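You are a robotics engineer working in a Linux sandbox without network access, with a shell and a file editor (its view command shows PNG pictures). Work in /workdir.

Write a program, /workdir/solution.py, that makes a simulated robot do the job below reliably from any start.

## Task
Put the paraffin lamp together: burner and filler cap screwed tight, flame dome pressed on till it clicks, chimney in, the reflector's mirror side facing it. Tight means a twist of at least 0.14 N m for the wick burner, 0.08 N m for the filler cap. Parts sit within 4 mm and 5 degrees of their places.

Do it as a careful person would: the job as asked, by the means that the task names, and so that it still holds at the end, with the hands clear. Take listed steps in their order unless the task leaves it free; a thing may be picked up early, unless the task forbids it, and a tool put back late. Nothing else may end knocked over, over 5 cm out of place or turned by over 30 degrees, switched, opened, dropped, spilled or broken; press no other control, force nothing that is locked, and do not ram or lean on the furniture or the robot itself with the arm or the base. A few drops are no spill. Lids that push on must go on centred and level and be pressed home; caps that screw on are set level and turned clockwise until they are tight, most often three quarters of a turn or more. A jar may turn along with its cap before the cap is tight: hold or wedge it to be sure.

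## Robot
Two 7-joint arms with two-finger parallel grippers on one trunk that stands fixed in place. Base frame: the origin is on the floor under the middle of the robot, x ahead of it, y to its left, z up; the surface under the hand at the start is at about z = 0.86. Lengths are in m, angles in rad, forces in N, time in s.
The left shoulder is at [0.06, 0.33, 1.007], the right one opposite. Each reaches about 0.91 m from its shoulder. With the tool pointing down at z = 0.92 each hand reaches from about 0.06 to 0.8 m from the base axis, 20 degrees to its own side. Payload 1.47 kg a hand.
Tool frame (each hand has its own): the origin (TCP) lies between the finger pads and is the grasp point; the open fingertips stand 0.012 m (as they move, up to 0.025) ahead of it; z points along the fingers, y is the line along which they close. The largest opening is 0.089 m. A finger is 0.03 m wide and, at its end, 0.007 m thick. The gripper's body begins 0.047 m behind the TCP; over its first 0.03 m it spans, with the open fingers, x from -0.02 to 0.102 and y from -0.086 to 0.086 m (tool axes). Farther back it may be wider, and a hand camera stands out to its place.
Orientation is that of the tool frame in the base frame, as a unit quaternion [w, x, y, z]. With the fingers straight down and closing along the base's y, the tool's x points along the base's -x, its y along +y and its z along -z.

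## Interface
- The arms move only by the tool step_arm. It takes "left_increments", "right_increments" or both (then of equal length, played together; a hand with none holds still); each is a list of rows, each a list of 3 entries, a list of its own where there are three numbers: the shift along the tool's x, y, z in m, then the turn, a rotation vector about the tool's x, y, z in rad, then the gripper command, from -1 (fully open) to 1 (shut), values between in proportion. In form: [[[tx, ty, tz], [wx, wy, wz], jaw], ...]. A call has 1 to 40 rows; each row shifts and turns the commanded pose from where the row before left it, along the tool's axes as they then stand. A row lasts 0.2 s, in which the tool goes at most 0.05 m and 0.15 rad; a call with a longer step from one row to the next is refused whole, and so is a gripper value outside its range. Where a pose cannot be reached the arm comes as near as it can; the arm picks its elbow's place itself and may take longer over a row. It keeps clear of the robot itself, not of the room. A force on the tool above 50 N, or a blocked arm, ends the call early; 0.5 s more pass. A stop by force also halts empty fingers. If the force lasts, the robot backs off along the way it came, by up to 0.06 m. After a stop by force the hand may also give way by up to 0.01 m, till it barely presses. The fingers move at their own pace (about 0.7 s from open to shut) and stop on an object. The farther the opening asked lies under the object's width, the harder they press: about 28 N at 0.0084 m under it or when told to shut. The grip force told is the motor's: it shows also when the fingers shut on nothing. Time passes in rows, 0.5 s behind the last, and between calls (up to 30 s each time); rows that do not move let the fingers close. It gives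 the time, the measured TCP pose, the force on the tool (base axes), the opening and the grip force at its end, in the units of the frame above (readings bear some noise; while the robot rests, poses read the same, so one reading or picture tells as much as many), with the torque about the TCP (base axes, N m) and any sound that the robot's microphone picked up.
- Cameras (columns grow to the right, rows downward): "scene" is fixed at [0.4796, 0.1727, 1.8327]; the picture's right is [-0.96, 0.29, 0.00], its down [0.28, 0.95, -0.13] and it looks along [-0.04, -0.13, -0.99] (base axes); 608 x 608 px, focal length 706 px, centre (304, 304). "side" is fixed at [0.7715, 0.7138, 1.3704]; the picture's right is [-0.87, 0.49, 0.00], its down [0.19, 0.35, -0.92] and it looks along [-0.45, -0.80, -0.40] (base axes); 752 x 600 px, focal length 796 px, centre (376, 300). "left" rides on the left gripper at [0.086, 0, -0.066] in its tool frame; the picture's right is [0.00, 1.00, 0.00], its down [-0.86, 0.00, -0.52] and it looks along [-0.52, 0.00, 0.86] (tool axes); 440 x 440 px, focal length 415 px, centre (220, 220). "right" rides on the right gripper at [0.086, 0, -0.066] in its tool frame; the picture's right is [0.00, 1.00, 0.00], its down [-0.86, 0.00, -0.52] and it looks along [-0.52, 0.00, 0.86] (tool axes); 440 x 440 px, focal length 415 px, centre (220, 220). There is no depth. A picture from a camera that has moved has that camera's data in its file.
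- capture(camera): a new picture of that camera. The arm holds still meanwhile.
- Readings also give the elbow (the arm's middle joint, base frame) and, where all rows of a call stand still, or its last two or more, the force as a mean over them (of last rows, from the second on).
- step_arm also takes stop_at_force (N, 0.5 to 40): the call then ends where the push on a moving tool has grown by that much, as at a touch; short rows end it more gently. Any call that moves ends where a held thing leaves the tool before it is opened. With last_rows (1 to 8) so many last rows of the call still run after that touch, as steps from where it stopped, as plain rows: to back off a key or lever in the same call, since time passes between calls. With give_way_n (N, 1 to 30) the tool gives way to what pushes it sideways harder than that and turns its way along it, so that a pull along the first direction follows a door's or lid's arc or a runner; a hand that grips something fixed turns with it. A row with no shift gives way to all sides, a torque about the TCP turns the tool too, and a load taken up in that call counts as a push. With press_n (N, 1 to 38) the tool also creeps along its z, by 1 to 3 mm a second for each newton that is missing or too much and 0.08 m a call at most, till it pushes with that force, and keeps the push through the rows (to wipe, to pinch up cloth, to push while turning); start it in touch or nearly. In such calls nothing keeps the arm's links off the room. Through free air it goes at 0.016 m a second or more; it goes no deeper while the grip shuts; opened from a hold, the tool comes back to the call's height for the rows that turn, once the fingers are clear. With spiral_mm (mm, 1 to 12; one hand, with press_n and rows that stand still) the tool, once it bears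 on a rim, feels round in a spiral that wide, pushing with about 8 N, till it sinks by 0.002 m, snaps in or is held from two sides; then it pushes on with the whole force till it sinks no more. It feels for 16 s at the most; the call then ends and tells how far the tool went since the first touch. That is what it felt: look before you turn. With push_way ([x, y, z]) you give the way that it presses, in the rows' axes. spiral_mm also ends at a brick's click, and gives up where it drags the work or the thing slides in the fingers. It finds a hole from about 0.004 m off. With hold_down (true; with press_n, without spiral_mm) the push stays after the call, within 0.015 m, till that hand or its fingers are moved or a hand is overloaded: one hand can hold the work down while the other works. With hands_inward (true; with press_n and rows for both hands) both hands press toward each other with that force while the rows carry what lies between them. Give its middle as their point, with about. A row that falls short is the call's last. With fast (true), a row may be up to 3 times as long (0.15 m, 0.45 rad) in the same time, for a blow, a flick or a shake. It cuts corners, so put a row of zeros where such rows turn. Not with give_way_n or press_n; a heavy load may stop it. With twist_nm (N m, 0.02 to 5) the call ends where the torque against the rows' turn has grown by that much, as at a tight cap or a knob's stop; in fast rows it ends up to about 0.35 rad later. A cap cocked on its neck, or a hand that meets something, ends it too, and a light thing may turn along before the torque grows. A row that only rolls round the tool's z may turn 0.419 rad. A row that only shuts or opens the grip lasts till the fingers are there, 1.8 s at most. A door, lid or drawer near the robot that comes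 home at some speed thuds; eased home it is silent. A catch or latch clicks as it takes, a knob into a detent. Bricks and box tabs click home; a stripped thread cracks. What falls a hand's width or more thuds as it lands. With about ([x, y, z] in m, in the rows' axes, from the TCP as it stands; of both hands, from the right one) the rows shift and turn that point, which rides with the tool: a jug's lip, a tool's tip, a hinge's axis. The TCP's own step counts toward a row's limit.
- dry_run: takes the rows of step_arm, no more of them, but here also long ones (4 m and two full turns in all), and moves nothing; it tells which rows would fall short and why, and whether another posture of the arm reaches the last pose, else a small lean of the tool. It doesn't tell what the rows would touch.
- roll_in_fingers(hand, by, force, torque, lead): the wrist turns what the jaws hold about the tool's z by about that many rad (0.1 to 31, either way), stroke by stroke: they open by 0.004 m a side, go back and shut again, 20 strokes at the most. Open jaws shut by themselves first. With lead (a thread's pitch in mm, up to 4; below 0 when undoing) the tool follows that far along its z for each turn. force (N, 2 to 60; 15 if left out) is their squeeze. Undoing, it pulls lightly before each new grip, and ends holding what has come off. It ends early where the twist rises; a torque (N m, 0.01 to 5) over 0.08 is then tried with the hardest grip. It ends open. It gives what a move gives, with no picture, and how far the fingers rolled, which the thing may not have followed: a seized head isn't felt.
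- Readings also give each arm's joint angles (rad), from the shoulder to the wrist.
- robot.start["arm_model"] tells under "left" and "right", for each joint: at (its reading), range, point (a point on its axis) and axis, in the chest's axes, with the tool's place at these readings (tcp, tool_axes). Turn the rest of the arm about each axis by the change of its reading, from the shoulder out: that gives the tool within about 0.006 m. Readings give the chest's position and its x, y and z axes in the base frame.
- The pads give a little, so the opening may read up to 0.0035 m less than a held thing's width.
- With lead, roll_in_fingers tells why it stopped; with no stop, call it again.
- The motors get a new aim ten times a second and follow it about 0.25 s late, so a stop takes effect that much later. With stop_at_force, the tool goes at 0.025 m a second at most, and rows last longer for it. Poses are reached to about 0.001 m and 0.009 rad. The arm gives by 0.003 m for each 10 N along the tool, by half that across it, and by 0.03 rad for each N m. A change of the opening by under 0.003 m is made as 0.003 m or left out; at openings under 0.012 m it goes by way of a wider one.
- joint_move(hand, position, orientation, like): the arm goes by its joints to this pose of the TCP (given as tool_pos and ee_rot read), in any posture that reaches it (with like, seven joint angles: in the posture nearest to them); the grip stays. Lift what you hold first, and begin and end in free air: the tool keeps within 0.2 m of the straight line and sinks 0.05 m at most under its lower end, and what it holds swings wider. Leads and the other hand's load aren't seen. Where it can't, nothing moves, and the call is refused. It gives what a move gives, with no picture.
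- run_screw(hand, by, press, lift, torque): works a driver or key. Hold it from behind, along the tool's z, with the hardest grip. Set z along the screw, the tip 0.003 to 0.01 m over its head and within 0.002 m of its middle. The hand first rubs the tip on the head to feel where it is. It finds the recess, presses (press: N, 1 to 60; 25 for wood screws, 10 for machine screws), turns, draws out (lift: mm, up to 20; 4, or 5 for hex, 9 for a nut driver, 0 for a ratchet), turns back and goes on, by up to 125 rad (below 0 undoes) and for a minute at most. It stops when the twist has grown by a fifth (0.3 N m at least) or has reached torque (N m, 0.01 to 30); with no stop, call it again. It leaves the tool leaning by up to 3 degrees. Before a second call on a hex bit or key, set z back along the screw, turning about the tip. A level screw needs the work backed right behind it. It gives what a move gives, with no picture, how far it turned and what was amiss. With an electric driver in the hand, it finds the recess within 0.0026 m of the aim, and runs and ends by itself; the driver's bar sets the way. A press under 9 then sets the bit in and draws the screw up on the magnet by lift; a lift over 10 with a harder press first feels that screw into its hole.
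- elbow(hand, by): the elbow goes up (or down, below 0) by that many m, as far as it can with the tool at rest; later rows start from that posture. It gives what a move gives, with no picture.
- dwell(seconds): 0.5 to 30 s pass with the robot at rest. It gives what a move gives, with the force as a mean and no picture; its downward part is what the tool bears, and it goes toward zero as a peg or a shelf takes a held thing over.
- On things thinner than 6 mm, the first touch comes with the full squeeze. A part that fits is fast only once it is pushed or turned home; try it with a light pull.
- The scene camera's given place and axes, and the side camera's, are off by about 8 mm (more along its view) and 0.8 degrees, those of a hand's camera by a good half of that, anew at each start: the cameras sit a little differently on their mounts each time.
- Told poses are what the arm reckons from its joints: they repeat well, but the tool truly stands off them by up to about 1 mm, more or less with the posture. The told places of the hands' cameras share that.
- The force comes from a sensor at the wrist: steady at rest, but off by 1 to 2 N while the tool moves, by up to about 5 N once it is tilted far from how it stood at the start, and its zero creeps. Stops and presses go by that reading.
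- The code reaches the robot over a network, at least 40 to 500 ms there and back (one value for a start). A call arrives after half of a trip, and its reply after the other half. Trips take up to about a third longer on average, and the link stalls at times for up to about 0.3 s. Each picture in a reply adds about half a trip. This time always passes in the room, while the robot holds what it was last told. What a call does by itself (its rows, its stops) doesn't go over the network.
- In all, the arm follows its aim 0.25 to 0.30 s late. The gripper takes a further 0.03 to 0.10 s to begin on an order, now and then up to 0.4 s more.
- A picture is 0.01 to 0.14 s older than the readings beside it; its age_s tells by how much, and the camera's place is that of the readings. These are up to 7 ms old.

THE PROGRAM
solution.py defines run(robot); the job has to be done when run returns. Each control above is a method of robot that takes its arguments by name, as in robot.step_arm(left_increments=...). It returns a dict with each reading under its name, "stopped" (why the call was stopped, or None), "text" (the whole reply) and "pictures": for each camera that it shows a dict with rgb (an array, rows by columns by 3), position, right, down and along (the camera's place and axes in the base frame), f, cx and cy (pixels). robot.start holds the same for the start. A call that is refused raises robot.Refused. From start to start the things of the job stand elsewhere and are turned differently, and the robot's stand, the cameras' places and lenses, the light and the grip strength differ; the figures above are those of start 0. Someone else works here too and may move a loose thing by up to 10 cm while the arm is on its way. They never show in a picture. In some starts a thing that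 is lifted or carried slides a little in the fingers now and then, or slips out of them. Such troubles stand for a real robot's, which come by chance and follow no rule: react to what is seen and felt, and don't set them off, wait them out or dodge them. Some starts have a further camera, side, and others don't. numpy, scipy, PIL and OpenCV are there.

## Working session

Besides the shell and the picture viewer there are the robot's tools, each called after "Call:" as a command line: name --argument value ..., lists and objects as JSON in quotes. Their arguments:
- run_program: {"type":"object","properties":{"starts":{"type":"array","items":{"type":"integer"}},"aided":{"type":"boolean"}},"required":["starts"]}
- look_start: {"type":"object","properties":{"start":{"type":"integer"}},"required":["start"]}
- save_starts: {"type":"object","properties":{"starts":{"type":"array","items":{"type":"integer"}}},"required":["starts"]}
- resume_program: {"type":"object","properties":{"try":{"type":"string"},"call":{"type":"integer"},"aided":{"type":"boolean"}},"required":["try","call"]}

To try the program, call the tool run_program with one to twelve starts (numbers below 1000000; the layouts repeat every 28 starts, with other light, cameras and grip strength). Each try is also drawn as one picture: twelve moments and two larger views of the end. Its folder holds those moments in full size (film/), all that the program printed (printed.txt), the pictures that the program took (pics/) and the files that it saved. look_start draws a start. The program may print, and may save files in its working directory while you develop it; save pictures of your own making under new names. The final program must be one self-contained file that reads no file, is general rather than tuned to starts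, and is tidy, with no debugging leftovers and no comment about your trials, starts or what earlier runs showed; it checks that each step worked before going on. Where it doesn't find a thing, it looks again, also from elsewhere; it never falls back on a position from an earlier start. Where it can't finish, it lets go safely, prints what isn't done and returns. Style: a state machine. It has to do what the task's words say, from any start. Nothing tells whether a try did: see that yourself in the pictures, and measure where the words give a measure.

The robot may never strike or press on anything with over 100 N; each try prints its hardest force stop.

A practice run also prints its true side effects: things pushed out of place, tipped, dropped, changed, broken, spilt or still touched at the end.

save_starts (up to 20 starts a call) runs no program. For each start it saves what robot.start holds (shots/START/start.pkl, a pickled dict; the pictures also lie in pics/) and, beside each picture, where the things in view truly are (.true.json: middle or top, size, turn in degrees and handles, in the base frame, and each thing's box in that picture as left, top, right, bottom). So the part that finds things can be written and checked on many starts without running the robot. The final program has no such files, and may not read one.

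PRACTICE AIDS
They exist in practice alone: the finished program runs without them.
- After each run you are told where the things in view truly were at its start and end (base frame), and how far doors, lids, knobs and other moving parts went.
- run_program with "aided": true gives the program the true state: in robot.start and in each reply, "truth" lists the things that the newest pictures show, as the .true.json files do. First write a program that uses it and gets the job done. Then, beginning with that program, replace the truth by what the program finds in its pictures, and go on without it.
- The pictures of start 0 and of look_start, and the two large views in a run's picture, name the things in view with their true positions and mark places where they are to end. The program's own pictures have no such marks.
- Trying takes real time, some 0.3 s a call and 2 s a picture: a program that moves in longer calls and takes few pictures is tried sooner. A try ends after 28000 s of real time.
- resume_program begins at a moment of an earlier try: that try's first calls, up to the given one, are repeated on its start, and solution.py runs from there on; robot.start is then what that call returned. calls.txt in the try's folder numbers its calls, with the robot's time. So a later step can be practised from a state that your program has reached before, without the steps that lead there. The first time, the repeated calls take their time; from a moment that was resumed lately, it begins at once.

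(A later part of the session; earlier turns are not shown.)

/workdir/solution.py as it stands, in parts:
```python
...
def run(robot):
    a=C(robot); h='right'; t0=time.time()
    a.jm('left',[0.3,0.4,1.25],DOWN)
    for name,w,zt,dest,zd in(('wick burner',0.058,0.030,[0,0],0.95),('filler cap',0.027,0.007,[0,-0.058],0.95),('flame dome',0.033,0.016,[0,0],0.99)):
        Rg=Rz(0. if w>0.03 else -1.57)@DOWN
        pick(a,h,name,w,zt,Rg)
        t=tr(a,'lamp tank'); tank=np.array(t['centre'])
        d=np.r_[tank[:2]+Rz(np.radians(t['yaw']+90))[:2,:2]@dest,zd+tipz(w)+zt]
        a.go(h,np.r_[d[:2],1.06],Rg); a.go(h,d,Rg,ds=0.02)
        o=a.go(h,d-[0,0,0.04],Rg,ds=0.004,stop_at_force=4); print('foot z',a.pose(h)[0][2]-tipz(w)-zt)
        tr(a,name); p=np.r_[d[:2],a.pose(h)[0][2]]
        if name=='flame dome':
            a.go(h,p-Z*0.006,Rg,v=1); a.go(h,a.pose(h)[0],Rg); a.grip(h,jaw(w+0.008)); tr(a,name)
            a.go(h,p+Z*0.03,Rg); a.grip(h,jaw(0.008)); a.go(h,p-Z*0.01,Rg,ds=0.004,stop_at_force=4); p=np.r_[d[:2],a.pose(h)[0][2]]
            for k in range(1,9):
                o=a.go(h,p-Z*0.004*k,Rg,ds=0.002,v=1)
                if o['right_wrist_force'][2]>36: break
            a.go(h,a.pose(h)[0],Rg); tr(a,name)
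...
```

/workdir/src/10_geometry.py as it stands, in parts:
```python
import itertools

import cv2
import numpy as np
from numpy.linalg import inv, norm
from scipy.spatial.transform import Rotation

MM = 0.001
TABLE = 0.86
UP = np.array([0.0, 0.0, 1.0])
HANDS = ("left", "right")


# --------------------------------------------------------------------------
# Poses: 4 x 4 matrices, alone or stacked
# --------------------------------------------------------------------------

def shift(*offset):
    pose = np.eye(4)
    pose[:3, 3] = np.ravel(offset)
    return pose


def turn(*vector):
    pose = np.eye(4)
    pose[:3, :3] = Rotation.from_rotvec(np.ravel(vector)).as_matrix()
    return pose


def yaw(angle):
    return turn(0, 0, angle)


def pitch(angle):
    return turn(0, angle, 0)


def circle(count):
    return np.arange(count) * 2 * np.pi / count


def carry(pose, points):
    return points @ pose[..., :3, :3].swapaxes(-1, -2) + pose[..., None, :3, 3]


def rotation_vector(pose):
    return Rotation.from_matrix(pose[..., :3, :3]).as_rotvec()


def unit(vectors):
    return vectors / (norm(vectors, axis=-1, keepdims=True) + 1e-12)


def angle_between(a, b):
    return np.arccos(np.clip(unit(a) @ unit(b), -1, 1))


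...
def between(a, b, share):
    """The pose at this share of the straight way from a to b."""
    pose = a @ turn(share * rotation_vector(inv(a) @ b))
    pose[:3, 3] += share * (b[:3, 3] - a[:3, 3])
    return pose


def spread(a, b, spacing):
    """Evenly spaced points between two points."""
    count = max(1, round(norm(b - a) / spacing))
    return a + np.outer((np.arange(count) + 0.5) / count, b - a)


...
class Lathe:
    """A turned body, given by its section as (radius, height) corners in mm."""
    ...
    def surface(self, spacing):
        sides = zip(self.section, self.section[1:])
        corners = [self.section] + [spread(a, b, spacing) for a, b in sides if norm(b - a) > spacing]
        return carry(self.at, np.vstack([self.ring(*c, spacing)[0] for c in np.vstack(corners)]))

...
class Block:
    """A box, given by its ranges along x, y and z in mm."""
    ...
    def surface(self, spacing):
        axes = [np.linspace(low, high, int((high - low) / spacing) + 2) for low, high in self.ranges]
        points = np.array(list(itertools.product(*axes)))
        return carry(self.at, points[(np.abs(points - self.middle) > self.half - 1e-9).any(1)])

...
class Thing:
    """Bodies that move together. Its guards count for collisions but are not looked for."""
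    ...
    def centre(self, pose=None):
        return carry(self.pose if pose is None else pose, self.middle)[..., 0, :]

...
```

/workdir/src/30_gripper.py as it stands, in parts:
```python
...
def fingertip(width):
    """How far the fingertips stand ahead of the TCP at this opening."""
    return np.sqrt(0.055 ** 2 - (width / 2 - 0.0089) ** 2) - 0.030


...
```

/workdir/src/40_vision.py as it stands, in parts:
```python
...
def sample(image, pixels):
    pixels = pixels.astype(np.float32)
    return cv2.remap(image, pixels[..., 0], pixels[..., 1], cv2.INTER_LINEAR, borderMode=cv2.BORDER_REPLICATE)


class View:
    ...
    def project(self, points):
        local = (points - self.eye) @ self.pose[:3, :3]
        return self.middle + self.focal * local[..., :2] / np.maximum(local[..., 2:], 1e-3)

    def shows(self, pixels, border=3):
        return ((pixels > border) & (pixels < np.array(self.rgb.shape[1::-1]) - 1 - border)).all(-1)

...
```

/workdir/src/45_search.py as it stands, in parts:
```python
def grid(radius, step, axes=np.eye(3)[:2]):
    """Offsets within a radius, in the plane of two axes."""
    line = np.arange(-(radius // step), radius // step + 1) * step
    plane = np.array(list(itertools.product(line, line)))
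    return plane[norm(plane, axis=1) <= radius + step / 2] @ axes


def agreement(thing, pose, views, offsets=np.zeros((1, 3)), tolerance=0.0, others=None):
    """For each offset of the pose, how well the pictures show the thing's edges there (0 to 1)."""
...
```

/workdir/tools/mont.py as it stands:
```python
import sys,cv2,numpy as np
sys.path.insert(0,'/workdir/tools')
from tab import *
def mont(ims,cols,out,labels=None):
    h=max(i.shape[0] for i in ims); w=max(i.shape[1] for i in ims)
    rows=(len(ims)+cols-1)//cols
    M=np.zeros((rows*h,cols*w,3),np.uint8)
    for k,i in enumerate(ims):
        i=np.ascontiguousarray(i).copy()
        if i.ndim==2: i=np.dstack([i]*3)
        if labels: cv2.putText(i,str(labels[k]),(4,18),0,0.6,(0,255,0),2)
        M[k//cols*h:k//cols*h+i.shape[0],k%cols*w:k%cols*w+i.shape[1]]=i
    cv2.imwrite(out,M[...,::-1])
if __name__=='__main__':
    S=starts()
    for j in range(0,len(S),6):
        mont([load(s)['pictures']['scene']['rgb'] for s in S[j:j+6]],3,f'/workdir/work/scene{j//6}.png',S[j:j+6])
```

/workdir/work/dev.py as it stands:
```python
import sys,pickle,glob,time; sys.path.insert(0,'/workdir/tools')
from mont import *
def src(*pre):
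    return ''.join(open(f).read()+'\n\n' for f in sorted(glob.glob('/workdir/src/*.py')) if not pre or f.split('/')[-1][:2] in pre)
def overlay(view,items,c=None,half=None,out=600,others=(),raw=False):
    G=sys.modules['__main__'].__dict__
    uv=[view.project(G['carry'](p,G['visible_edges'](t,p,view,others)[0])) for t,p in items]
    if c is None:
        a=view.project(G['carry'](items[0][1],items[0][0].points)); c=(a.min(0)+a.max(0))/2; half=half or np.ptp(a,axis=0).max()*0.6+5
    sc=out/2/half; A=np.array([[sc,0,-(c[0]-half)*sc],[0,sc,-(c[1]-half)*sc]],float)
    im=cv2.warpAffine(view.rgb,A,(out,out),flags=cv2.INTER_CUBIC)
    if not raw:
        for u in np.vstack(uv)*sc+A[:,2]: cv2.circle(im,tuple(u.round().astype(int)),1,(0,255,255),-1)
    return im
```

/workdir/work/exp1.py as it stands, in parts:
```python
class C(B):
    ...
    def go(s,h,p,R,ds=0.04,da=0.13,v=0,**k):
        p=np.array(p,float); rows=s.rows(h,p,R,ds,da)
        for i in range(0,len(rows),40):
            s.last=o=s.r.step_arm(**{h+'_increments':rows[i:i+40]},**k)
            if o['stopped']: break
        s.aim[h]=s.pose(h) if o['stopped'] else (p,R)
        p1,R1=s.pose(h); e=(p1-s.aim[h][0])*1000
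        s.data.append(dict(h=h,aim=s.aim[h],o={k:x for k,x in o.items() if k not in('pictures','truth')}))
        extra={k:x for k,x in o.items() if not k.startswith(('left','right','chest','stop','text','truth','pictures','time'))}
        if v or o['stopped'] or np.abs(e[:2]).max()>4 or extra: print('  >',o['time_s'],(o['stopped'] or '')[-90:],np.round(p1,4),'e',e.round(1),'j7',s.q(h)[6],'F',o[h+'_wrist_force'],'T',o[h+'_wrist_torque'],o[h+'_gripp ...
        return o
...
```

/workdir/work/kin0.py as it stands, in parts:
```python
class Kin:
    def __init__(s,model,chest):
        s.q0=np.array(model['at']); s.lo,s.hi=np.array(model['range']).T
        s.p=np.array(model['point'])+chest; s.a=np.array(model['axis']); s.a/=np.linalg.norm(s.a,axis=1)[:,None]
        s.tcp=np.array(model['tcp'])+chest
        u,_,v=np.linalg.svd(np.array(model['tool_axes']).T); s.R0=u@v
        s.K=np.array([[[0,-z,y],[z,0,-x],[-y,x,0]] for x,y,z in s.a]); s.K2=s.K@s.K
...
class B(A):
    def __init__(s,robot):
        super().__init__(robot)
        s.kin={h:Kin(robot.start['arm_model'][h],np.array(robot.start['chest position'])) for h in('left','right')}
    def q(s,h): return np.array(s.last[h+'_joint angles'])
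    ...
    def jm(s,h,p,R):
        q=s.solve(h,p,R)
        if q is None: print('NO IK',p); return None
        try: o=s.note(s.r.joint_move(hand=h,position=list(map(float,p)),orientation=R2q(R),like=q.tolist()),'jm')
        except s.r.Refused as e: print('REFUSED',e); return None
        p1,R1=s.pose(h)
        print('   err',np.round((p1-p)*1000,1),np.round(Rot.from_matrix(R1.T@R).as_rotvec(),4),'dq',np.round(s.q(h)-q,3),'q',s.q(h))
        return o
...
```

View /workdir/work/m.png

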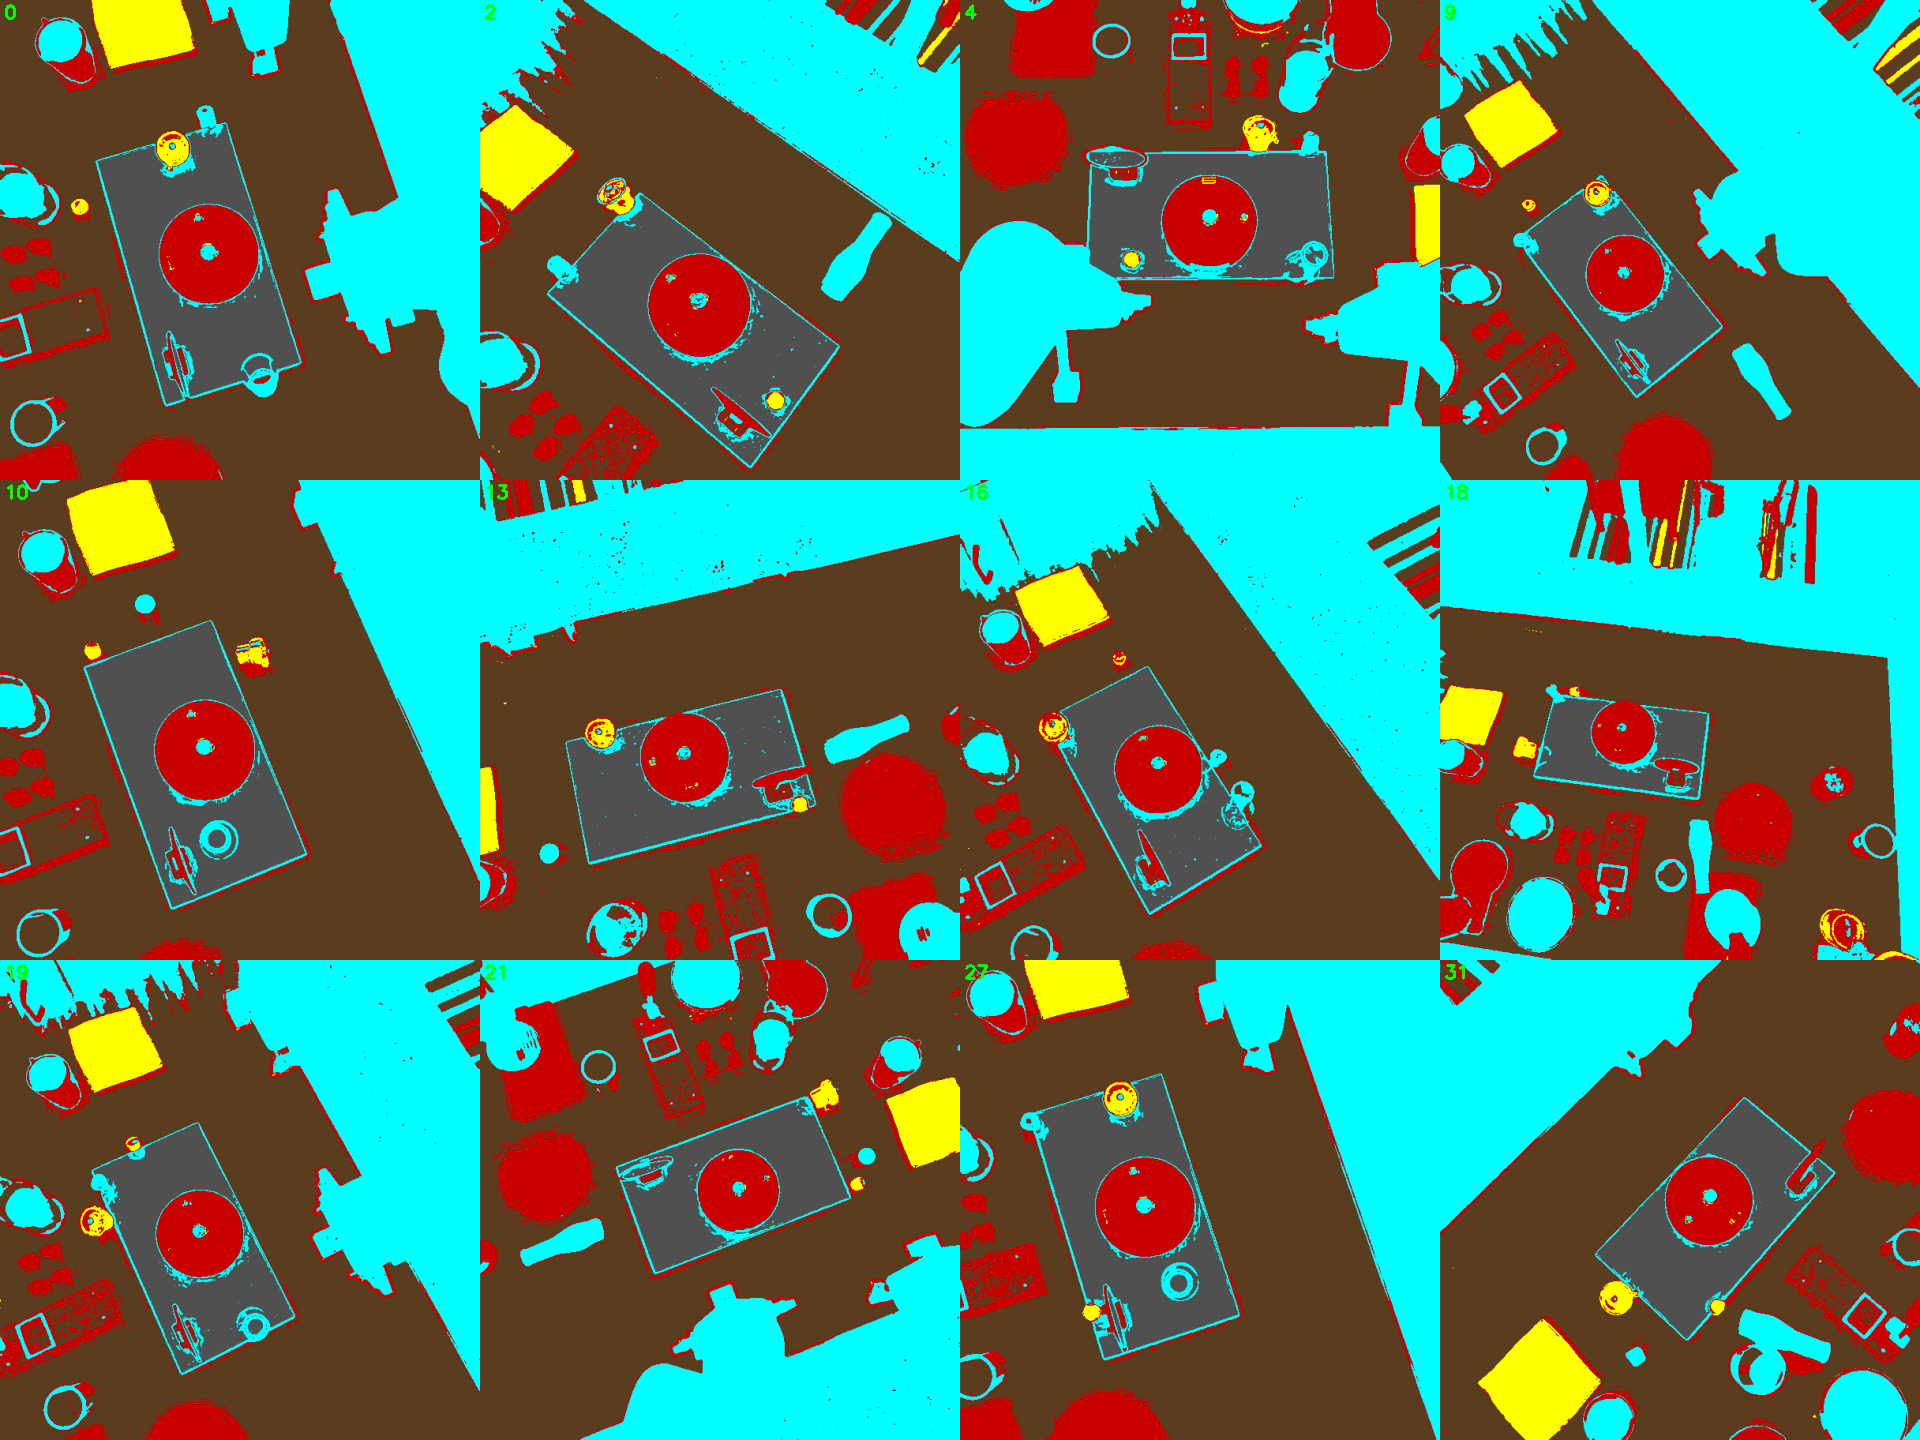

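```bash
cd /workdir; python - <<'E'
s=open('src/10_geometry.py').read()
s=s.replace('''import itertools

import cv2
import numpy as np
from numpy.linalg import inv, norm
from scipy.spatial.transform import Rotation
''','''"""Put the paraffin lamp together: burner, filler cap, flame dome, chimney, reflector.

The cameras are calibrated on the tank. Each part is found by its colour and its edges,
gripped so that it can reach its seat (by way of a spot on the table if it has to be turned
over), measured in the fingers, lowered by touch, fastened and checked. Job is the state machine.
"""
import itertools
from collections import Counter, namedtuple

import cv2
import numpy as np
from numpy.linalg import inv, norm
from scipy import ndimage
from scipy.sparse.csgraph import dijkstra
from scipy.spatial.transform import Rotation
''')
s=s.replace('''HANDS = ("left", "right")
''','''HANDS = ("left", "right")
OTHER = {"left": "right", "right": "left"}


class Trouble(Exception):
    """A step did not work out."""
''')
s=s.replace('''def spread(a, b, spacing):''','''def grid(radius, step, axes=np.eye(3)[:2]):
    """Offsets within a radius, in the plane of two axes."""
    line = np.arange(-(radius // step), radius // step + 1) * step
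    plane = np.stack(np.meshgrid(line, line), -1).reshape(-1, 2)
    return plane[norm(plane, axis=1) <= radius + step / 2] @ axes


def spread(a, b, spacing):''')
open('src/10_geometry.py','w').write(s)
E
git init -q . 2>/dev/null; mv src/30_gripper.py src/15_gripper.py
cat > src/15_gripper.py <<'E'
# --------------------------------------------------------------------------
# The robot's build
# --------------------------------------------------------------------------

OPENING = 0.0888


def fingertip(width):
    """How far the fingertips stand ahead of the TCP at this opening."""
    return np.sqrt(0.055 ** 2 - (width / 2 - 0.0089) ** 2) - 0.030


class Gripper(Thing):
    """The hand at one opening, in the tool frame; pads is the extra room that each point needs."""
    made = {}

    def __init__(self, width):
        fingers, links = [], []
        for side in (np.eye(4), yaw(np.pi)):
            tip = side @ shift(0, width / 2, fingertip(width))
            fingers += [Block((-15.5, 15.5), (0, 7), (-40, 0), tip), Block((-11, 11), (6, 12), (-46, -9), tip)]
            links += [Block((-8, 8), (-7, 7), (-52, 0), tip @ shift(0, 0.008, -0.040) @ turn(0.85, 0, 0))]
        palm = [Block((-24, 24), (-48, 48), (-90, -47)), Block((-33, 33), (-42, 42), (-155, -90)),
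                Block((-56, -30), (-16, 16), (-120, -80)), Block((76, 112), (-14, 14), (-99, -64)),
                Block((0, 64), (-6, 6), (-6, 6), shift(0.035, 0, -0.127) @ pitch(-0.61))]
        super().__init__("gripper", fingers + links + palm)
        groups = [(fingers, 0.012, 0.0), (links, 0.018, 0.003), (palm, 0.028, 0.005)]
        clouds = [(body.surface(spacing), pad) for bodies, spacing, pad in groups for body in bodies]
        self.points = np.vstack([points for points, _ in clouds])
        self.pads = np.concatenate([np.full(len(points), pad) for points, pad in clouds])

    @classmethod
    def at(cls, width):
        key = round(np.clip(width, 0, OPENING) / MM)
        if key not in cls.made:
            cls.made[key] = cls(key * MM)
        return cls.made[key]


class Arm:
    """The kinematics of one arm, for many postures at once."""
    LOW = np.array([-2.8, -1.3, -2.8, 0.45, -2.8, -1.3, -2.75])
    HIGH = np.array([2.8, 1.8, 2.8, 2.5, 2.8, 2.35, 2.75])
    LEVERS = np.array([0.6, 0.6, 0.4, 0.5, 0.3, 0.3, 0.12])
    SEEDS = np.array([[0, 0.3, 0, 1.5, 0, 1.2, 0], [0.7, 0.5, -0.9, 1.5, 1.2, 1.0, 0],
                      [-0.7, 0.5, 0.9, 1.5, -1.2, 1.0, 0], [0, 0.2, 0, 1.0, 0, -0.7, 0]])
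    RADII = np.array([0.075, 0.075, 0.085, 0.09, 0.07, 0.06, 0.055, 0.055, 0.07, 0.055, 0.046, 0.044, 0.044])

    def __init__(self, model, chest):
        self.zero = np.array(model["at"])
        self.points, self.axes = np.array(model["point"]) + chest, unit(np.array(model["axis"]))
        self.tool = shift(np.array(model["tcp"]) + chest)
        self.tool[:3, :3] = Rotation.from_matrix(np.transpose(model["tool_axes"])).as_matrix()
        self.shoulder = self.points[0]
        self.cross = np.array([[[0, -z, y], [z, 0, -x], [-y, x, 0]] for x, y, z in self.axes])

    def forward(self, joints):
        """Tool poses, and the points and axes of the joints."""
        angles = (np.atleast_2d(joints) - self.zero)[..., None, None]
        turns = np.eye(3) + np.sin(angles) * self.cross + (1 - np.cos(angles)) * (self.cross @ self.cross)
        pose = np.tile(np.eye(4), (len(angles), 1, 1))
        points, axes = np.empty((2, len(angles), 7, 3))
        for i in range(7):
            points[:, i] = pose[:, :3, :3] @ self.points[i] + pose[:, :3, 3]
            axes[:, i] = pose[:, :3, :3] @ self.axes[i]
            pose[:, :3, :3] = pose[:, :3, :3] @ turns[:, i]
            pose[:, :3, 3] = points[:, i] - pose[:, :3, :3] @ self.points[i]
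        return pose @ self.tool, points, axes

    def jacobian(self, joints):
        tools, points, axes = self.forward(joints)
        return tools, np.concatenate([np.cross(axes, tools[:, None, :3, 3] - points), 0.3 * axes], 2).swapaxes(1, 2)

    def seeds(self, goals):
        wrists = goals[:, :3, 3] - 0.2 * goals[:, :3, 2] - self.shoulder
        seeds = np.tile(self.SEEDS, (len(goals), 1, 1))
        seeds[..., 0] -= np.arctan2(wrists[:, 1:2], wrists[:, :1])
        return seeds

    def solve(self, goals, seeds, steps=24):
        """Postures near the seeds that put the tool at the goals, and which of them do."""
        joints = np.array(seeds, float)
        for _ in range(steps):
            tools, jacobian = self.jacobian(joints)
            dots = tools[:, :3, :2].swapaxes(1, 2) @ goals[:, :3, :2]
            roll = np.arctan2(dots[:, 1, 0] - dots[:, 0, 1], dots[:, 0, 0] + dots[:, 1, 1])
            twist = np.cross(tools[:, :3, 2], goals[:, :3, 2]) + roll[:, None] * tools[:, :3, 2]
            error = np.c_[goals[:, :3, 3] - tools[:, :3, 3], 0.3 * twist]
            damped = jacobian @ jacobian.swapaxes(1, 2) + 1e-4 * np.eye(6)
            joints[:, 6] += roll
            error[:, 3:] -= 0.3 * roll[:, None] * tools[:, :3, 2]
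            step = (jacobian.swapaxes(1, 2) @ np.linalg.solve(damped, error[..., None]))[..., 0]
            joints += step / np.maximum(1, np.abs(step).max(1, keepdims=True) / 0.4)
            joints[:, :6] = np.clip(joints[:, :6], self.LOW[:6], self.HIGH[:6])
        joints[:, 6] = (joints[:, 6] + np.pi) % (2 * np.pi) - np.pi
        reached = np.abs(self.forward(joints)[0] - goals).max((1, 2)) < 1e-3
        return joints, reached & (np.abs(joints[:, 6]) < self.HIGH[6])

    def strain(self, joints):
        """How awkward postures are: near a joint's stop, twisted, or close to losing a direction."""
        near_stops = np.exp((self.LOW - joints) / 0.25) + np.exp((joints - self.HIGH) / 0.25)
        agility = np.linalg.svd(self.jacobian(joints)[1], compute_uv=False)[:, -1]
        return 0.6 * near_stops.sum(1) + 0.06 * (joints[:, [2, 4]] ** 2).sum(1) + (0.03 / agility) ** 2

    def balls(self, joints):
        """Centres of the balls that cover the arm from its shoulder to the gripper."""
        tools, points, axes = self.forward(joints)
        shoulder, upper, elbow, wrist, flange = (points[:, i] for i in (1, 2, 3, 4, 6))
        forearm = [wrist + along * axes[:, 4] for along in (0.27, 0.2, 0.135, 0.07, 0.0)]
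        hand = [tools[:, :3, 3] - back * tools[:, :3, 2] for back in (0.255, 0.215, 0.175)]
        bend = (wrist + hand[0]) / 2
        return np.stack([(2 * shoulder + upper) / 3, (shoulder + 2 * upper) / 3, upper, elbow, *forearm, bend, *hand], 1)

    def length(self, change):
        """About how far a change of the joints sweeps the hand."""
        return norm(change * self.LEVERS, axis=-1)
E
cat > src/20_shapes.py <<'E'
# --------------------------------------------------------------------------
# The lamp: shapes in mm, each part's frame at its foot with z up its axis
# --------------------------------------------------------------------------

BOARD_TOP = TABLE + 12 * MM
TANK_TOP = 54.7 * MM
STAND = shift(0.081, 0.155, 0)
FILLER = shift(0, -0.058, 0)
SOCKET = shift(0.062, 0, 0)
PITCH = 2 * MM
PICK_GAP, DROP_GAP = 14 * MM, 7 * MM

Grasp = namedtuple("Grasp", "pose width cost")
Thread = namedtuple("Thread", "travel tip needed aim")


class Part(Thing):
    """A loose part of the lamp.

    tilts: the ways it can rest, as (degrees, number of directions to try); size: its width as a blob;
    seat: its final pose on the tank; depth: how far it goes down into or over its seat.
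    """

    def __init__(self, name, bodies, *, colour, size, tilts, grasps, seat, depth, thread=None, clicks=False,
                 spins=circle(24), **more):
        super().__init__(name, bodies, **more)
        self.colour, self.size, self.seat, self.depth = colour, size, seat, depth
        self.thread, self.clicks, self.spins, self.is_round = thread, clicks, spins, len(spins) > 1
        self.grasps = [grasp for grasp in grasps if self.admits(grasp)]
        self.rests = [self.resting(yaw(way) @ pitch(np.radians(tilt))) for tilt, ways in tilts for way in circle(ways)]
        self.landing = shift(0, 0, thread.travel if thread else 0) @ seat
        self.mounted = False

    def resting(self, attitude):
        """The pose in this attitude with the middle over the origin and the lowest point level with it."""
        lowest = min(carry(attitude, body.surface(4 * MM))[:, 2].min() for body in self.bodies)
        return shift(*-self.centre(attitude)[:2], -lowest) @ attitude

    def admits(self, grasp):
        """Whether the hand can come to this grasp without brushing the part."""
        stages = [(grasp.width, 0.0, -1 * MM)] + [(grasp.width + DROP_GAP, back, 1 * MM) for back in (0, 0.02, 0.04)]
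        for width, back, margin in stages:
            gripper = Gripper.at(width)
            points = carry(grasp.pose @ shift(0, 0, -back), gripper.points)
            if (self.distance(points, np.eye(4), guards=False) - gripper.pads).min() < margin:
                return False
        return True

    def respun(self, pose):
        """The same pose of a round part, spun about its axis so that its y is level."""
        if not self.is_round or abs(pose[2, 2]) > 0.998:
            return pose
        return pose @ yaw(np.arctan2(pose[2, 1], pose[2, 0]))

    def misfit(self, pose, goal):
        """How far a pose is from a goal: sideways, in height, and in angle."""
        offset = pose[:3, 3] - goal[:3, 3]
        angle = angle_between(pose[:3, 2], goal[:3, 2]) if self.is_round else norm(rotation_vector(inv(goal) @ pose))
        return norm(offset[:2]), offset[2], angle


def band_grasps(low, high, radius, floor, top, belly, cost=0.0):
    """Grasps across a round band (all in mm), with the tool leaning any way against the axis.

    The fingertips stay above floor, or, coming from the foot, below top; in some of the grasps
    they also stay short of belly, where the table is when the part lies on its side.
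    """
    line = np.outer(np.linspace(low, high, 9), UP) * MM
    tips = grid(0.035, MM, np.eye(3)[::2]) + line[4]
    grasps = {}
    for lean in np.radians(np.arange(-150, 151, 15)):
        axes = pitch(np.pi - lean)
        across, _, along = np.moveaxis((line - tips[:, None]) @ axes[:3, :3], -1, 0)
        inset = np.minimum(0.015 - np.abs(across), np.minimum(-along, 0.036 + along))
        hold = np.clip(inset / 0.008, 0, 1).mean(1) - 3 * np.hypot(across[:, 4], along[:, 4] + 0.012)
        corners = (tips[:, None] + np.outer([-0.0155, 0.0155], axes[:3, 0])) / MM
        for spare, reach in itertools.product((0, 4), (np.inf, belly - 2.5)):
            if abs(lean) < 1.6:
                allowed = corners[..., 2].min(1) >= floor + spare
            else:
                allowed = corners[..., 2].max(1) <= top - 2.5 - spare
            allowed &= (np.sign(lean) * corners[..., 0]).max(1) <= reach
            best = np.where(allowed, hold, -1).argmax()
            if allowed[best] and inset[best].max() > 3 * MM:
                pose = shift(tips[best]) @ axes @ shift(0, 0, -fingertip(2 * radius * MM))
                grasps[lean, best] = Grasp(pose, 2 * radius * MM, cost + 1.5 * (1 - hold[best]))
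    return list(grasps.values())


def rim_grasps(centre, radius, thickness):
    """Grasps on the faces of an upright disc, from its top and its sides."""
    grasps = []
    for place, skew, flip in itertools.product(np.radians(np.arange(-90, 91, 30)), (-0.5, 0, 0.5), (0, np.pi)):
        pinch = centre @ turn(place, 0, 0) @ shift(0, 0, radius - 0.016)
        tool = pinch @ turn(np.pi + skew, 0, 0) @ yaw(np.pi / 2 + flip) @ shift(0, 0, 0.008 - fingertip(thickness))
        grasps.append(Grasp(tool, thickness, 0.2 * abs(place) + 0.3 * abs(skew)))
    return grasps


def make_board():
    plate = Block((-120, 120), (-220, 220), (-12, 0), lines=lambda a, b: min(a[2], b[2]) > -1)
    return Thing("board", [plate, Block((-14.3, 14.3), (-22.4, 22.4), (0, 28), STAND)])


def make_tank():
    return Thing("tank", [
        Lathe([(0, 0), (79.7, 0), (79.7, 46.3), (71.6, 54.7), (0, 54.7)], (1, 2, 3), (1,)),
        Lathe([(0, 54), (16.5, 54), (16.5, 66.7), (14.4, 68.5), (0, 68.5)], (3,), (1,)),
        Lathe([(0, 54), (9.3, 54), (9.3, 66.7), (6.9, 68.5), (0, 68.5)], (3,), (1,), FILLER),
        Block((-5.3, 5.3), (-13.3, 13.3), (54.7, 80.7), SOCKET)])


def make_parts():
    """The parts in the order in which they go on."""
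    on_tank, on_burner = shift(0, 0, TANK_TOP), shift(0, 0, TANK_TOP + 31 * MM)
    burner = Lathe([(0, 14), (18.4, 14), (18.4, 0), (21.1, 0), (21.1, 21), (28.8, 27.3), (28.8, 43), (26.5, 43),
                    (26.5, 31), (13.5, 31), (13.5, 38), (5.9, 38), (5.9, 49), (3.8, 49), (3.8, 53), (0, 53)],
                   (2, 3, 5, 6, 7, 9, 10, 14), (3, 4, 5, 11))
    knob_sweep = Lathe([(20, 9), (34.5, 9), (34.5, 23.3), (20, 23.3)])
    cap = Lathe([(0, 14), (10.8, 14), (10.8, 0), (13.3, 0), (13.3, 17.7), (0, 18)], (2, 3, 4), (3,))
    dome = Lathe([(14.8, 0), (16.5, 0), (16.5, 21), (14.4, 26.8), (7, 30), (7, 28), (13, 25), (14.8, 20)],
                 (0, 1, 3, 4), (1, 2))
    chimney = Lathe([(22, 0), (24.9, 0), (24.9, 18.5), (29.2, 40), (29.5, 55), (18.9, 100.5), (18.4, 165),
                     (15.4, 165), (15.9, 100), (26.5, 55), (26.2, 40), (22, 18.5)], (1, 6, 7), (1, 2, 3, 4, 5))
    post = Block((-1.5, 1.5), (-9.3, 9.3), (0, 110))
    disc = Lathe([(0, 7), (52, 7), (52, 11.3), (49.1, 11.3), (0, 11.3)], (1, 2, 3),
                 at=shift(0, 0, 0.105) @ pitch(-np.pi / 2))
    return [
        Part("wick burner", [burner], guards=[knob_sweep], colour="brass", size=0.05,
             tilts=[(0, 1), (22, 8), (75, 16), (158, 8)], grasps=band_grasps(27.3, 43, 28.8, 25.5, 50, 28.8),
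             seat=on_tank, depth=7 * MM, thread=Thread(6.7 * MM, 30 * MM, 0.14, 0.28)),
        Part("filler cap", [cap], colour="brass", size=0.025,
             tilts=[(0, 1), (31, 8), (90, 12), (149, 8), (180, 1)], grasps=band_grasps(0, 18, 13.3, 2.5, 18, 13.3),
             seat=FILLER @ on_tank, depth=8.5 * MM, thread=Thread(5.6 * MM, 7 * MM, 0.08, 0.16)),
        Part("flame dome", [dome], colour="pale", size=0.03,
             tilts=[(0, 1), (26, 8), (90, 16), (154, 8), (180, 1)],
             grasps=band_grasps(0, 22, 16.5, 13.5, 30, 16.5) + band_grasps(0, 22, 16.5, 2.5, 30, 16.5),
             seat=on_burner, depth=22 * MM, clicks=True),
        Part("chimney", [chimney], glass=True, colour="pale", size=0.05, tilts=[(0, 1), (96, 36)],
             grasps=(band_grasps(104, 132, 18.8, 101, 175, 21) + band_grasps(132, 162, 18.5, 101, 175, 18.5, 0.3)
                     + band_grasps(40, 56, 29.4, 22, 175, 29.4, 0.2)),
             seat=on_burner, depth=30 * MM),
        Part("reflector", [post, disc], colour="red", size=0.09, tilts=[(84, 24), (-90, 24)],
             grasps=rim_grasps(shift(-0.009, 0, 0.105), 0.052, 4.3 * MM), spins=[0.0],
             seat=SOCKET @ on_tank, depth=26 * MM)]
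E
cat > src/30_bench.py <<'E'
# --------------------------------------------------------------------------
# What stands on the table
# --------------------------------------------------------------------------

class Clutter:
    """Things that are not the lamp's: columns on the table, which pictures of bare ground carve down."""
    CELL = 0.01
    CORNER = np.array([0.15, -0.8, TABLE + 0.005])

    def __init__(self):
        self.cells = self.CORNER + self.CELL * np.moveaxis(np.mgrid[:100, :160, :25], 0, -1)
        self.empty = np.zeros(self.cells.shape[:3], bool)
        self.edge = self.field = None

    def carve(self, view, bare):
        pixels = view.project(self.cells.reshape(len(self.cells), -1, 3))
        self.empty |= (view.shows(pixels) & (sample(bare.astype(np.float32), pixels) > 0.9)).reshape(self.empty.shape)

    def rebuild(self, known, trust=1.0):
        """Works out the distances anew; with less trust the columns count as lower."""
        ground = self.cells[:, :, 0]
        if self.edge is None:
            rows = self.empty[:, 55:105, 0]
            self.edge = self.CORNER[0] + self.CELL * np.median(rows.argmax(0))
        heights = np.cumprod(~self.empty, axis=2).sum(2) * (ground[..., 0] > self.edge + 0.02)
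        for thing in known:
            heights[thing.distance(ground + 0.007 * UP) < 0.02] = 0
        heights = ndimage.grey_opening(heights, 2)
        solid = np.arange(45) < trust * heights[..., None]
        self.field = self.CELL * (ndimage.distance_transform_edt(~solid) - 1.2) - 0.01 * solid

    def distance(self, points):
        if self.field is None:
            return points[..., 2] - TABLE - 0.19
        exact = (points - self.CORNER) / self.CELL
        index = np.clip(exact + 0.5, 0, np.array(self.field.shape) - 1).astype(int)
        return self.field[index[..., 0], index[..., 1], index[..., 2]] + np.maximum(-exact[..., 0], 0) * self.CELL


class Bench:
    def __init__(self):
        self.board, self.tank, self.parts = make_board(), make_tank(), make_parts()
        self.clutter = Clutter()

    def things(self, skip=()):
        """The things whose places are known."""
        return [t for t in (self.board, self.tank, *self.parts) if t.pose is not None and t not in skip]

    def move_tank(self, pose):
        self.tank.pose = pose
        for part in self.parts:
            if part.mounted:
                part.pose = pose @ part.seat

    def distance(self, points, skip=(), within=0.05):
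        result = np.minimum(points[..., 2] - TABLE, self.clutter.distance(points))
        for thing in nearby(self.things(skip), points, within):
            result = np.minimum(result, thing.distance(points, within=within))
        return result

    def support(self, places, overhang=0.0):
        """The height of the top that carries something at these places."""
        flat = places * [1, 1, 0]
        on_board = self.board.distance(flat + (BOARD_TOP - 0.006) * UP) < overhang - 0.005
        on_tank = norm((flat - self.tank.pose[:3, 3])[..., :2], axis=-1) < 0.075
        return np.where(on_tank, BOARD_TOP + TANK_TOP, np.where(on_board, BOARD_TOP, TABLE))

    def free_spots(self, part):
        """Level places with room for the part to be set down, the roomiest first and well apart."""
        places = grid(0.4, 0.02) + [0.42, 0, 0]
        places = places[(places[:, 0] > self.clutter.edge + 0.05 + part.radius) & (places[:, 0] < 0.62)]
        around = places[:, None] + grid(part.radius + 0.02, 0.01)
        heights = self.support(around, 0.005)
        places[:, 2] = heights[:, 0]
        places = places[(np.ptp(heights, axis=1) == 0) & (heights[:, 0] <= BOARD_TOP)]
        room = np.min([self.clutter.distance(places + 0.03 * UP)]
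                      + [thing.distance(places + 0.03 * UP) for thing in self.things([part, self.board])], axis=0)
        merit = np.minimum(room, 0.13) - 0.1 * norm((places - self.tank.pose[:3, 3] + [0.1, 0, 0])[:, :2], axis=1)
        spots = []
        for i in np.argsort(-merit):
            if room[i] > part.radius + 0.02 and all(norm(places[i] - spot) > 0.11 for spot in spots):
                spots.append(places[i])
        return spots[:5]


def nearby(things, points, within):
    """The things that may lie within a distance of any of the points."""
    flat = points.reshape(-1, 3)
    low, high = flat.min(0), flat.max(0)
    return [t for t in things if norm(t.centre() - np.clip(t.centre(), low, high)) < t.radius + within]
E
cat > src/50_rig.py <<'E'
# --------------------------------------------------------------------------
# Moving the arms
# --------------------------------------------------------------------------

Load = namedtuple("Load", "part grasp")
Move = namedtuple("Move", "cost path joints")


class Rig:
    """The robot's controls and readings, and the room that its arms have."""
    PARKED = {hand: np.array([-1.05 * side, -0.55, 0, 1.65, 0, 2.1, 0]) for hand, side in zip(HANDS, (1, -1))}
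    TRAVEL_MARGIN = 0.025

    def __init__(self, robot, bench):
        self.robot, self.bench, self.reading = robot, bench, robot.start
        chest = np.array(robot.start["chest position"])
        self.arms = {hand: Arm(robot.start["arm_model"][hand], chest) for hand in HANDS}
        self.posts = [(np.array([-0.03, 0.0]), 0.06, 2.0)] + [(arm.shoulder[:2], 0.09, 1.08) for arm in self.arms.values()]
        self.aim = {hand: self.tool(hand) for hand in HANDS}
        self.jaws = {hand: OPENING for hand in HANDS}
        self.load = {hand: None for hand in HANDS}
        self.sounds, self.settled = [], True
        self.random = np.random.default_rng(0)

    # Readings

    def tool(self, hand):
        w, x, y, z = self.reading[f"{hand}_ee_rot"]
        return shift(self.reading[f"{hand}_tool_pos"]) @ turn(Rotation.from_quat([x, y, z, w]).as_rotvec())

    def joints(self, hand):
        return np.array(self.reading[f"{hand}_joint angles"])

    def width(self, hand):
        return self.reading[f"{hand}_gripper_width"]

    def force(self, hand):
        return np.array(self.reading[f"{hand}_wrist_force"])

    def torque(self, hand):
        return np.array(self.reading[f"{hand}_wrist_torque"])

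    def balls(self, hand):
        return np.c_[self.arms[hand].balls(self.joints(hand))[0], Arm.RADII]

    def call(self, control, **arguments):
        """Runs a control that moves or waits; tells why it was stopped, if it was."""
        self.reading = getattr(self.robot, control)(**arguments)
        self.settled = control == "dwell"
        if self.reading.get("heard"):
            self.sounds.append(str(self.reading["heard"]))
        for hand, load in self.load.items():
            if load and self.width(hand) < max(load.grasp.width - 0.012, 0.3 * load.grasp.width):
                self.load[hand], self.aim[hand] = None, self.tool(hand)
                raise Trouble(f"the {load.part.name} slipped out")
        return self.reading["stopped"]

    def settle(self):
        if not self.settled:
            self.call("dwell", seconds=0.5)

    # Room

    def room(self, hand, points, skip, within, alone):
        """Distances from points to all that this arm must not touch; alone leaves the other arm out."""
        result = self.bench.distance(points, skip, within)
        for place, radius, top in self.posts:
            if norm(place - self.arms[hand].shoulder[:2]) > 0:
                result = np.minimum(result, post_distance(points, place, radius, top))
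        if not alone:
            other = OTHER[hand]
            balls = self.balls(other)
            squares = (points ** 2).sum(-1)[..., None] + (balls[:, :3] ** 2).sum(1) - 2 * points @ balls[:, :3].T
            result = np.minimum(result, (np.sqrt(np.abs(squares)) - balls[:, 3]).min(-1) - 0.02)
            result = np.minimum(result, Gripper.at(self.width(other)).distance(points, self.tool(other), within + 0.02) - 0.02)
            if self.load[other]:
                part, grasp = self.load[other]
                result = np.minimum(result, part.distance(points, self.tool(other) @ inv(grasp.pose)) - 0.02)
        return result

    def hand_room(self, hand, tools, width, load=None, skip=(), alone=False):
        gripper = Gripper.at(width)
        points, pads = gripper.points, gripper.pads
        if load:
            points = np.vstack([points, carry(inv(load.grasp.pose), load.part.points)])
            pads = np.pad(pads, (0, len(load.part.points)))
        result = (tools[:, 2, :3] @ points.T - pads).min(1) + tools[:, 2, 3] - TABLE
        above = np.flatnonzero(result > -0.01)
        for batch in np.array_split(above, len(above) // 200 + 1) if len(above) else ():
            result[batch] = (self.room(hand, carry(tools[batch], points), skip, 0.05, alone) - pads).min(1)
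        return result

    def arm_room(self, hand, joints, skip=(), alone=False):
        arm = self.arms[hand]
        centres, tools = arm.balls(joints), arm.forward(joints)[0]
        result = (self.room(hand, centres, skip, 0.14, alone) - Arm.RADII).min(1)
        front = carry(tools, np.array([[0, 0, -0.01], [0, 0, -0.08], [0.07, 0, -0.08], [0, 0, -0.17]]))
        to_upper_arm = (norm(front[:, :, None] - centres[:, None, :4], axis=-1) - Arm.RADII[:4]).min((1, 2))
        to_base = post_distance(front, arm.shoulder[:2], 0.09, 1.08).min(1)
        return np.minimum(result, np.minimum(to_upper_arm, to_base) - 0.06)

    def moves(self, hand, paths, width, skip=(), alone=False, margin=1.5 * MM, seeds=None):
        """For each path (straight steps through a few tool poses) the easiest Move, or None."""
        arm, count = self.arms[hand], paths.shape[1]
        spare = np.full(len(paths), 0.05)
        for k in np.roll(np.arange(count), 2):
            open_paths = np.flatnonzero(spare >= margin)
            spare[open_paths] = np.minimum(spare[open_paths], self.hand_room(hand, paths[open_paths, k], width, None, skip, alone))
        owners = np.flatnonzero(spare >= margin)
        starts = arm.seeds(paths[owners, 0]) if seeds is None else np.tile(seeds, (len(owners), 1, 1))
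        owners, joints = np.repeat(owners, starts.shape[1]), starts.reshape(-1, 1, 7)
        costs = 1.5 * np.exp(-(spare[owners] - margin) / 0.005)
        for k in range(count):
            if not len(owners):
                break
            step, good = arm.solve(paths[owners, k], joints[:, -1], 8 if k else 24)
            good &= (np.abs(step - joints[:, -1]).max(1) < 0.7) | (k == 0)
            owners, costs, joints = owners[good], costs[good], np.concatenate([joints, step[:, None]], 1)[good]
            if len(owners):
                room = self.arm_room(hand, joints[:, -1], skip, alone)
                costs += (arm.strain(joints[:, -1]) + np.exp(-np.maximum(room, 0) / 0.02)) / count
                good = room > max(margin, 0.005)
                owners, costs, joints = owners[good], costs[good], joints[good]
        result = [None] * len(paths)
        for i in np.argsort(-costs):
            result[owners[i]] = Move(costs[i], paths[owners[i]], joints[i, 1:])
        return result

    # Travel through free air

    def route(self, hand, goal):
        """Postures that lead clear of everything to the goal: a lazily checked road map."""
        arm, start = self.arms[hand], self.joints(hand)

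        def room(joints):
            hands = self.hand_room(hand, arm.forward(joints)[0], self.width(hand), self.load[hand])
            return np.minimum(hands, self.arm_room(hand, joints))

        def is_free(joints):
            ramps = at_ends + 0.12 * arm.length(joints[:, None] - ends)
            return room(joints) >= np.minimum(ramps.min(1), self.TRAVEL_MARGIN) - 2 * MM

        def is_open(a, b):
            line = np.linspace(a, b, int(arm.length(b - a) / 0.008) + 3)[1:-1]
            return all(is_free(line[k::4]).all() for k in (2, 0, 1, 3) if len(line) > k)

        ends = np.array([start, goal])
        at_ends = room(ends)
        if is_open(start, goal):
            return [goal]
        for count in (60, 150, 300):
            shares = np.clip(self.random.uniform(-0.4, 1.4, (count, 1)), 0, 1)
            noise = self.random.normal([0, -0.5, 0, 0, 0, 0.3, 0], 1, (count, 7)) * self.random.uniform(0.05, count / 150, (count, 1))
            nodes = np.clip(start + shares * (goal - start) + noise, Arm.LOW, Arm.HIGH)
            nodes = np.vstack([ends, nodes[is_free(nodes)]])
            lengths, checked = arm.length(nodes[:, None] - nodes) + 0.15, set()
            lengths[0, 1] = lengths[1, 0] = np.inf
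            for _ in range(count):
                total, before = dijkstra(lengths, indices=1, return_predecessors=True)
                if np.isinf(total[0]):
                    break
                chain = [0]
                while chain[-1] != 1:
                    chain.append(before[chain[-1]])
                for a, b in zip(chain, chain[1:]):
                    if (a, b) not in checked and not is_open(nodes[a], nodes[b]):
                        lengths[a, b] = lengths[b, a] = np.inf
                        break
                    checked.add((a, b))
                else:
                    return nodes[chain[1:]]
        raise Trouble(f"no clear way for the {hand} arm")

    def travel(self, hand, goal):
        for posture in self.route(hand, goal):
            self.hop(hand, self.joints(hand), posture)

    def hop(self, hand, start, goal, splits=3):
        """One straight move of the joints, in halves if it bulges too much for the robot's liking."""
        tools = self.arms[hand].forward(np.linspace(start, goal, 9))[0]
        places = tools[:, :3, 3]
        bulge = norm(places - np.linspace(places[0], places[-1], 9), axis=1).max()
        sag = places[[0, -1], 2].min() - places[:, 2].min()
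        if not splits or (bulge < 0.1 and sag < 0.03 and np.abs(goal - start).max() < 2.5):
            try:
                stopped = self.call("joint_move", hand=hand, position=places[-1].tolist(), like=goal.tolist(),
                                    orientation=np.roll(Rotation.from_matrix(tools[-1, :3, :3]).as_quat(), 1).tolist())
            except self.robot.Refused as refusal:
                if not splits:
                    raise Trouble(f"the {hand} arm refused a move") from refusal
            else:
                self.aim[hand] = self.tool(hand) if stopped else tools[-1]
                if stopped:
                    raise Trouble(f"the {hand} arm was stopped: {stopped}")
                return
        self.hop(hand, start, (start + goal) / 2, splits - 1)
        self.hop(hand, (start + goal) / 2, goal, splits - 1)

    def is_parked(self, hand):
        return np.abs(self.joints(hand) - self.PARKED[hand]).max() < 0.4

    def park(self, hand):
        if not self.is_parked(hand):
            self.travel(hand, self.PARKED[hand])

    # Straight moves and the fingers

    def rows(self, hand, rows, **options):
        """Runs rows of (shift, turn, opening); tells why they were stopped, if they were."""
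        goal, increments = self.aim[hand], []
        for offset, vector, opening in rows:
            goal = goal @ shift(offset) @ turn(vector)
            increments.append([[*map(float, offset)], [*map(float, vector)], float(1 - 2 * opening / OPENING)])
        self.jaws[hand] = rows[-1][2]
        stopped = self.call("step_arm", **{f"{hand}_increments": increments}, **options)
        self.aim[hand] = self.tool(hand) if stopped else goal
        return stopped

    def slide(self, hand, goal, stride=0.012, guard=None):
        """Goes straight to a pose. With a guard (N) it tells whether a touch ended the move."""
        start = self.aim[hand]
        span = max(norm(goal[:3, 3] - start[:3, 3]) / stride, norm(rotation_vector(inv(start) @ goal)) / 0.06)
        poses = [between(start, goal, share) for share in np.linspace(0, 1, min(int(span), 39) + 2)]
        steps = [inv(a) @ b for a, b in zip(poses, poses[1:])]
        rows = [(step[:3, 3], rotation_vector(step), self.jaws[hand]) for step in steps]
        stopped = self.rows(hand, rows, **({"stop_at_force": guard} if guard else {}))
        if not guard and (stopped or norm(self.tool(hand)[:3, 3] - goal[:3, 3]) > 0.008):
            raise Trouble(f"the {hand} hand did not get through: {stopped}")
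        return bool(stopped)

    def grip(self, hand, opening):
        opening = float(np.clip(opening, 0, OPENING))
        if abs(opening - self.jaws[hand]) > 0.5 * MM:
            self.rows(hand, [(np.zeros(3), np.zeros(3), opening)])


def post_distance(points, place, radius, top):
    aside = np.hypot(points[..., 0] - place[0], points[..., 1] - place[1]) - radius
    return np.hypot(np.maximum(aside, 0), np.maximum(points[..., 2] - top, 0)) + np.minimum(aside, 0) * (points[..., 2] < top)
E
cd work; cat > t.py <<'E'
from dev import *
exec(src('10','15','20','30','40','50'))
t=time.time(); b=Bench(); print(time.time()-t)
for p in b.parts:
    print(p.name,len(p.points),len(p.grasps),round(p.radius,3))
    print('  ',[(round(np.degrees(np.arctan2(g.pose[0,2],-g.pose[2,2]))),round(g.cost,2)) for g in p.grasps if g.pose[0,2]>=-1e-6])
class R: start=load(0)
r=Rig(R,b)
for h in HANDS:
    print(r.arms[h].forward(r.PARKED[h])[0][0].round(3)); print(r.arms[h].balls(r.PARKED[h])[0].round(2))
print(r.arms['left'].forward(r.joints('left'))[1][0].round(3), r.arms['left'].balls(r.joints('left'))[0].round(3))
E
python t.py
```

```text
0.6909735202789307
wick burner 347 42 0.039
   [(0, np.float64(0.34)), (0, np.float64(0.7)), (15, np.float64(0.51)), (15, np.float64(0.87)), (30, np.float64(0.59)), (30, np.float64(0.95)), (45, np.float64(0.58)), (45, np.float64(0.94)), (60, np.float64(0.55)), (60, np.float64(0.91)), (75, np.float64(0.55)), (75, np.float64(0.9)), (90, np.float64(0.35)), (90, np.float64(0.71)), (105, np.float64(0.29)), (105, np.float64(0.64)), (120, np.float64(0.37)), (120, np.float64(0.73)), (135, np.float64(0.33)), (135, np.float64(0.67)), (150, np.float64(0.34)), (150, np.float64(0.68))]
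filler cap 72 66 0.016
   [(0, np.float64(0.63)), (0, np.float64(0.95)), (15, np.float64(0.78)), (15, np.float64(1.08)), (15, np.float64(1.1)), (15, np.float64(1.37)), (30, np.float64(0.86)), (30, np.float64(1.41)), (30, np.float64(1.17)), (45, np.float64(0.84)), (45, np.float64(1.16)), (60, np.float64(0.82)), (60, np.float64(1.41)), (60, np.float64(1.13)), (75, np.float64(0.82)), (75, np.float64(1.02)), (75, np.float64(1.13)), (75, np.float64(1.23)), (90, np.float64(0.64)), (90, np.float64(0.64)), (90, np.float64(0.96)), (90, np.float64(0.96)), (105, np.float64(0.82)), (105, np.float64(1.02)), (105, np.float64(1.13)), (105, np.float64(1.23)), (120, np.float64(0.82)), (120, np.float64(1.41)), (120, np.float64(1.13)), (135, np.float64(0.84)), (135, np.float64(1.16)), (150, np.float64(0.86)), (150, np.float64(1.41)), (150, np.float64(1.17))]
flame dome 80 122 0.022
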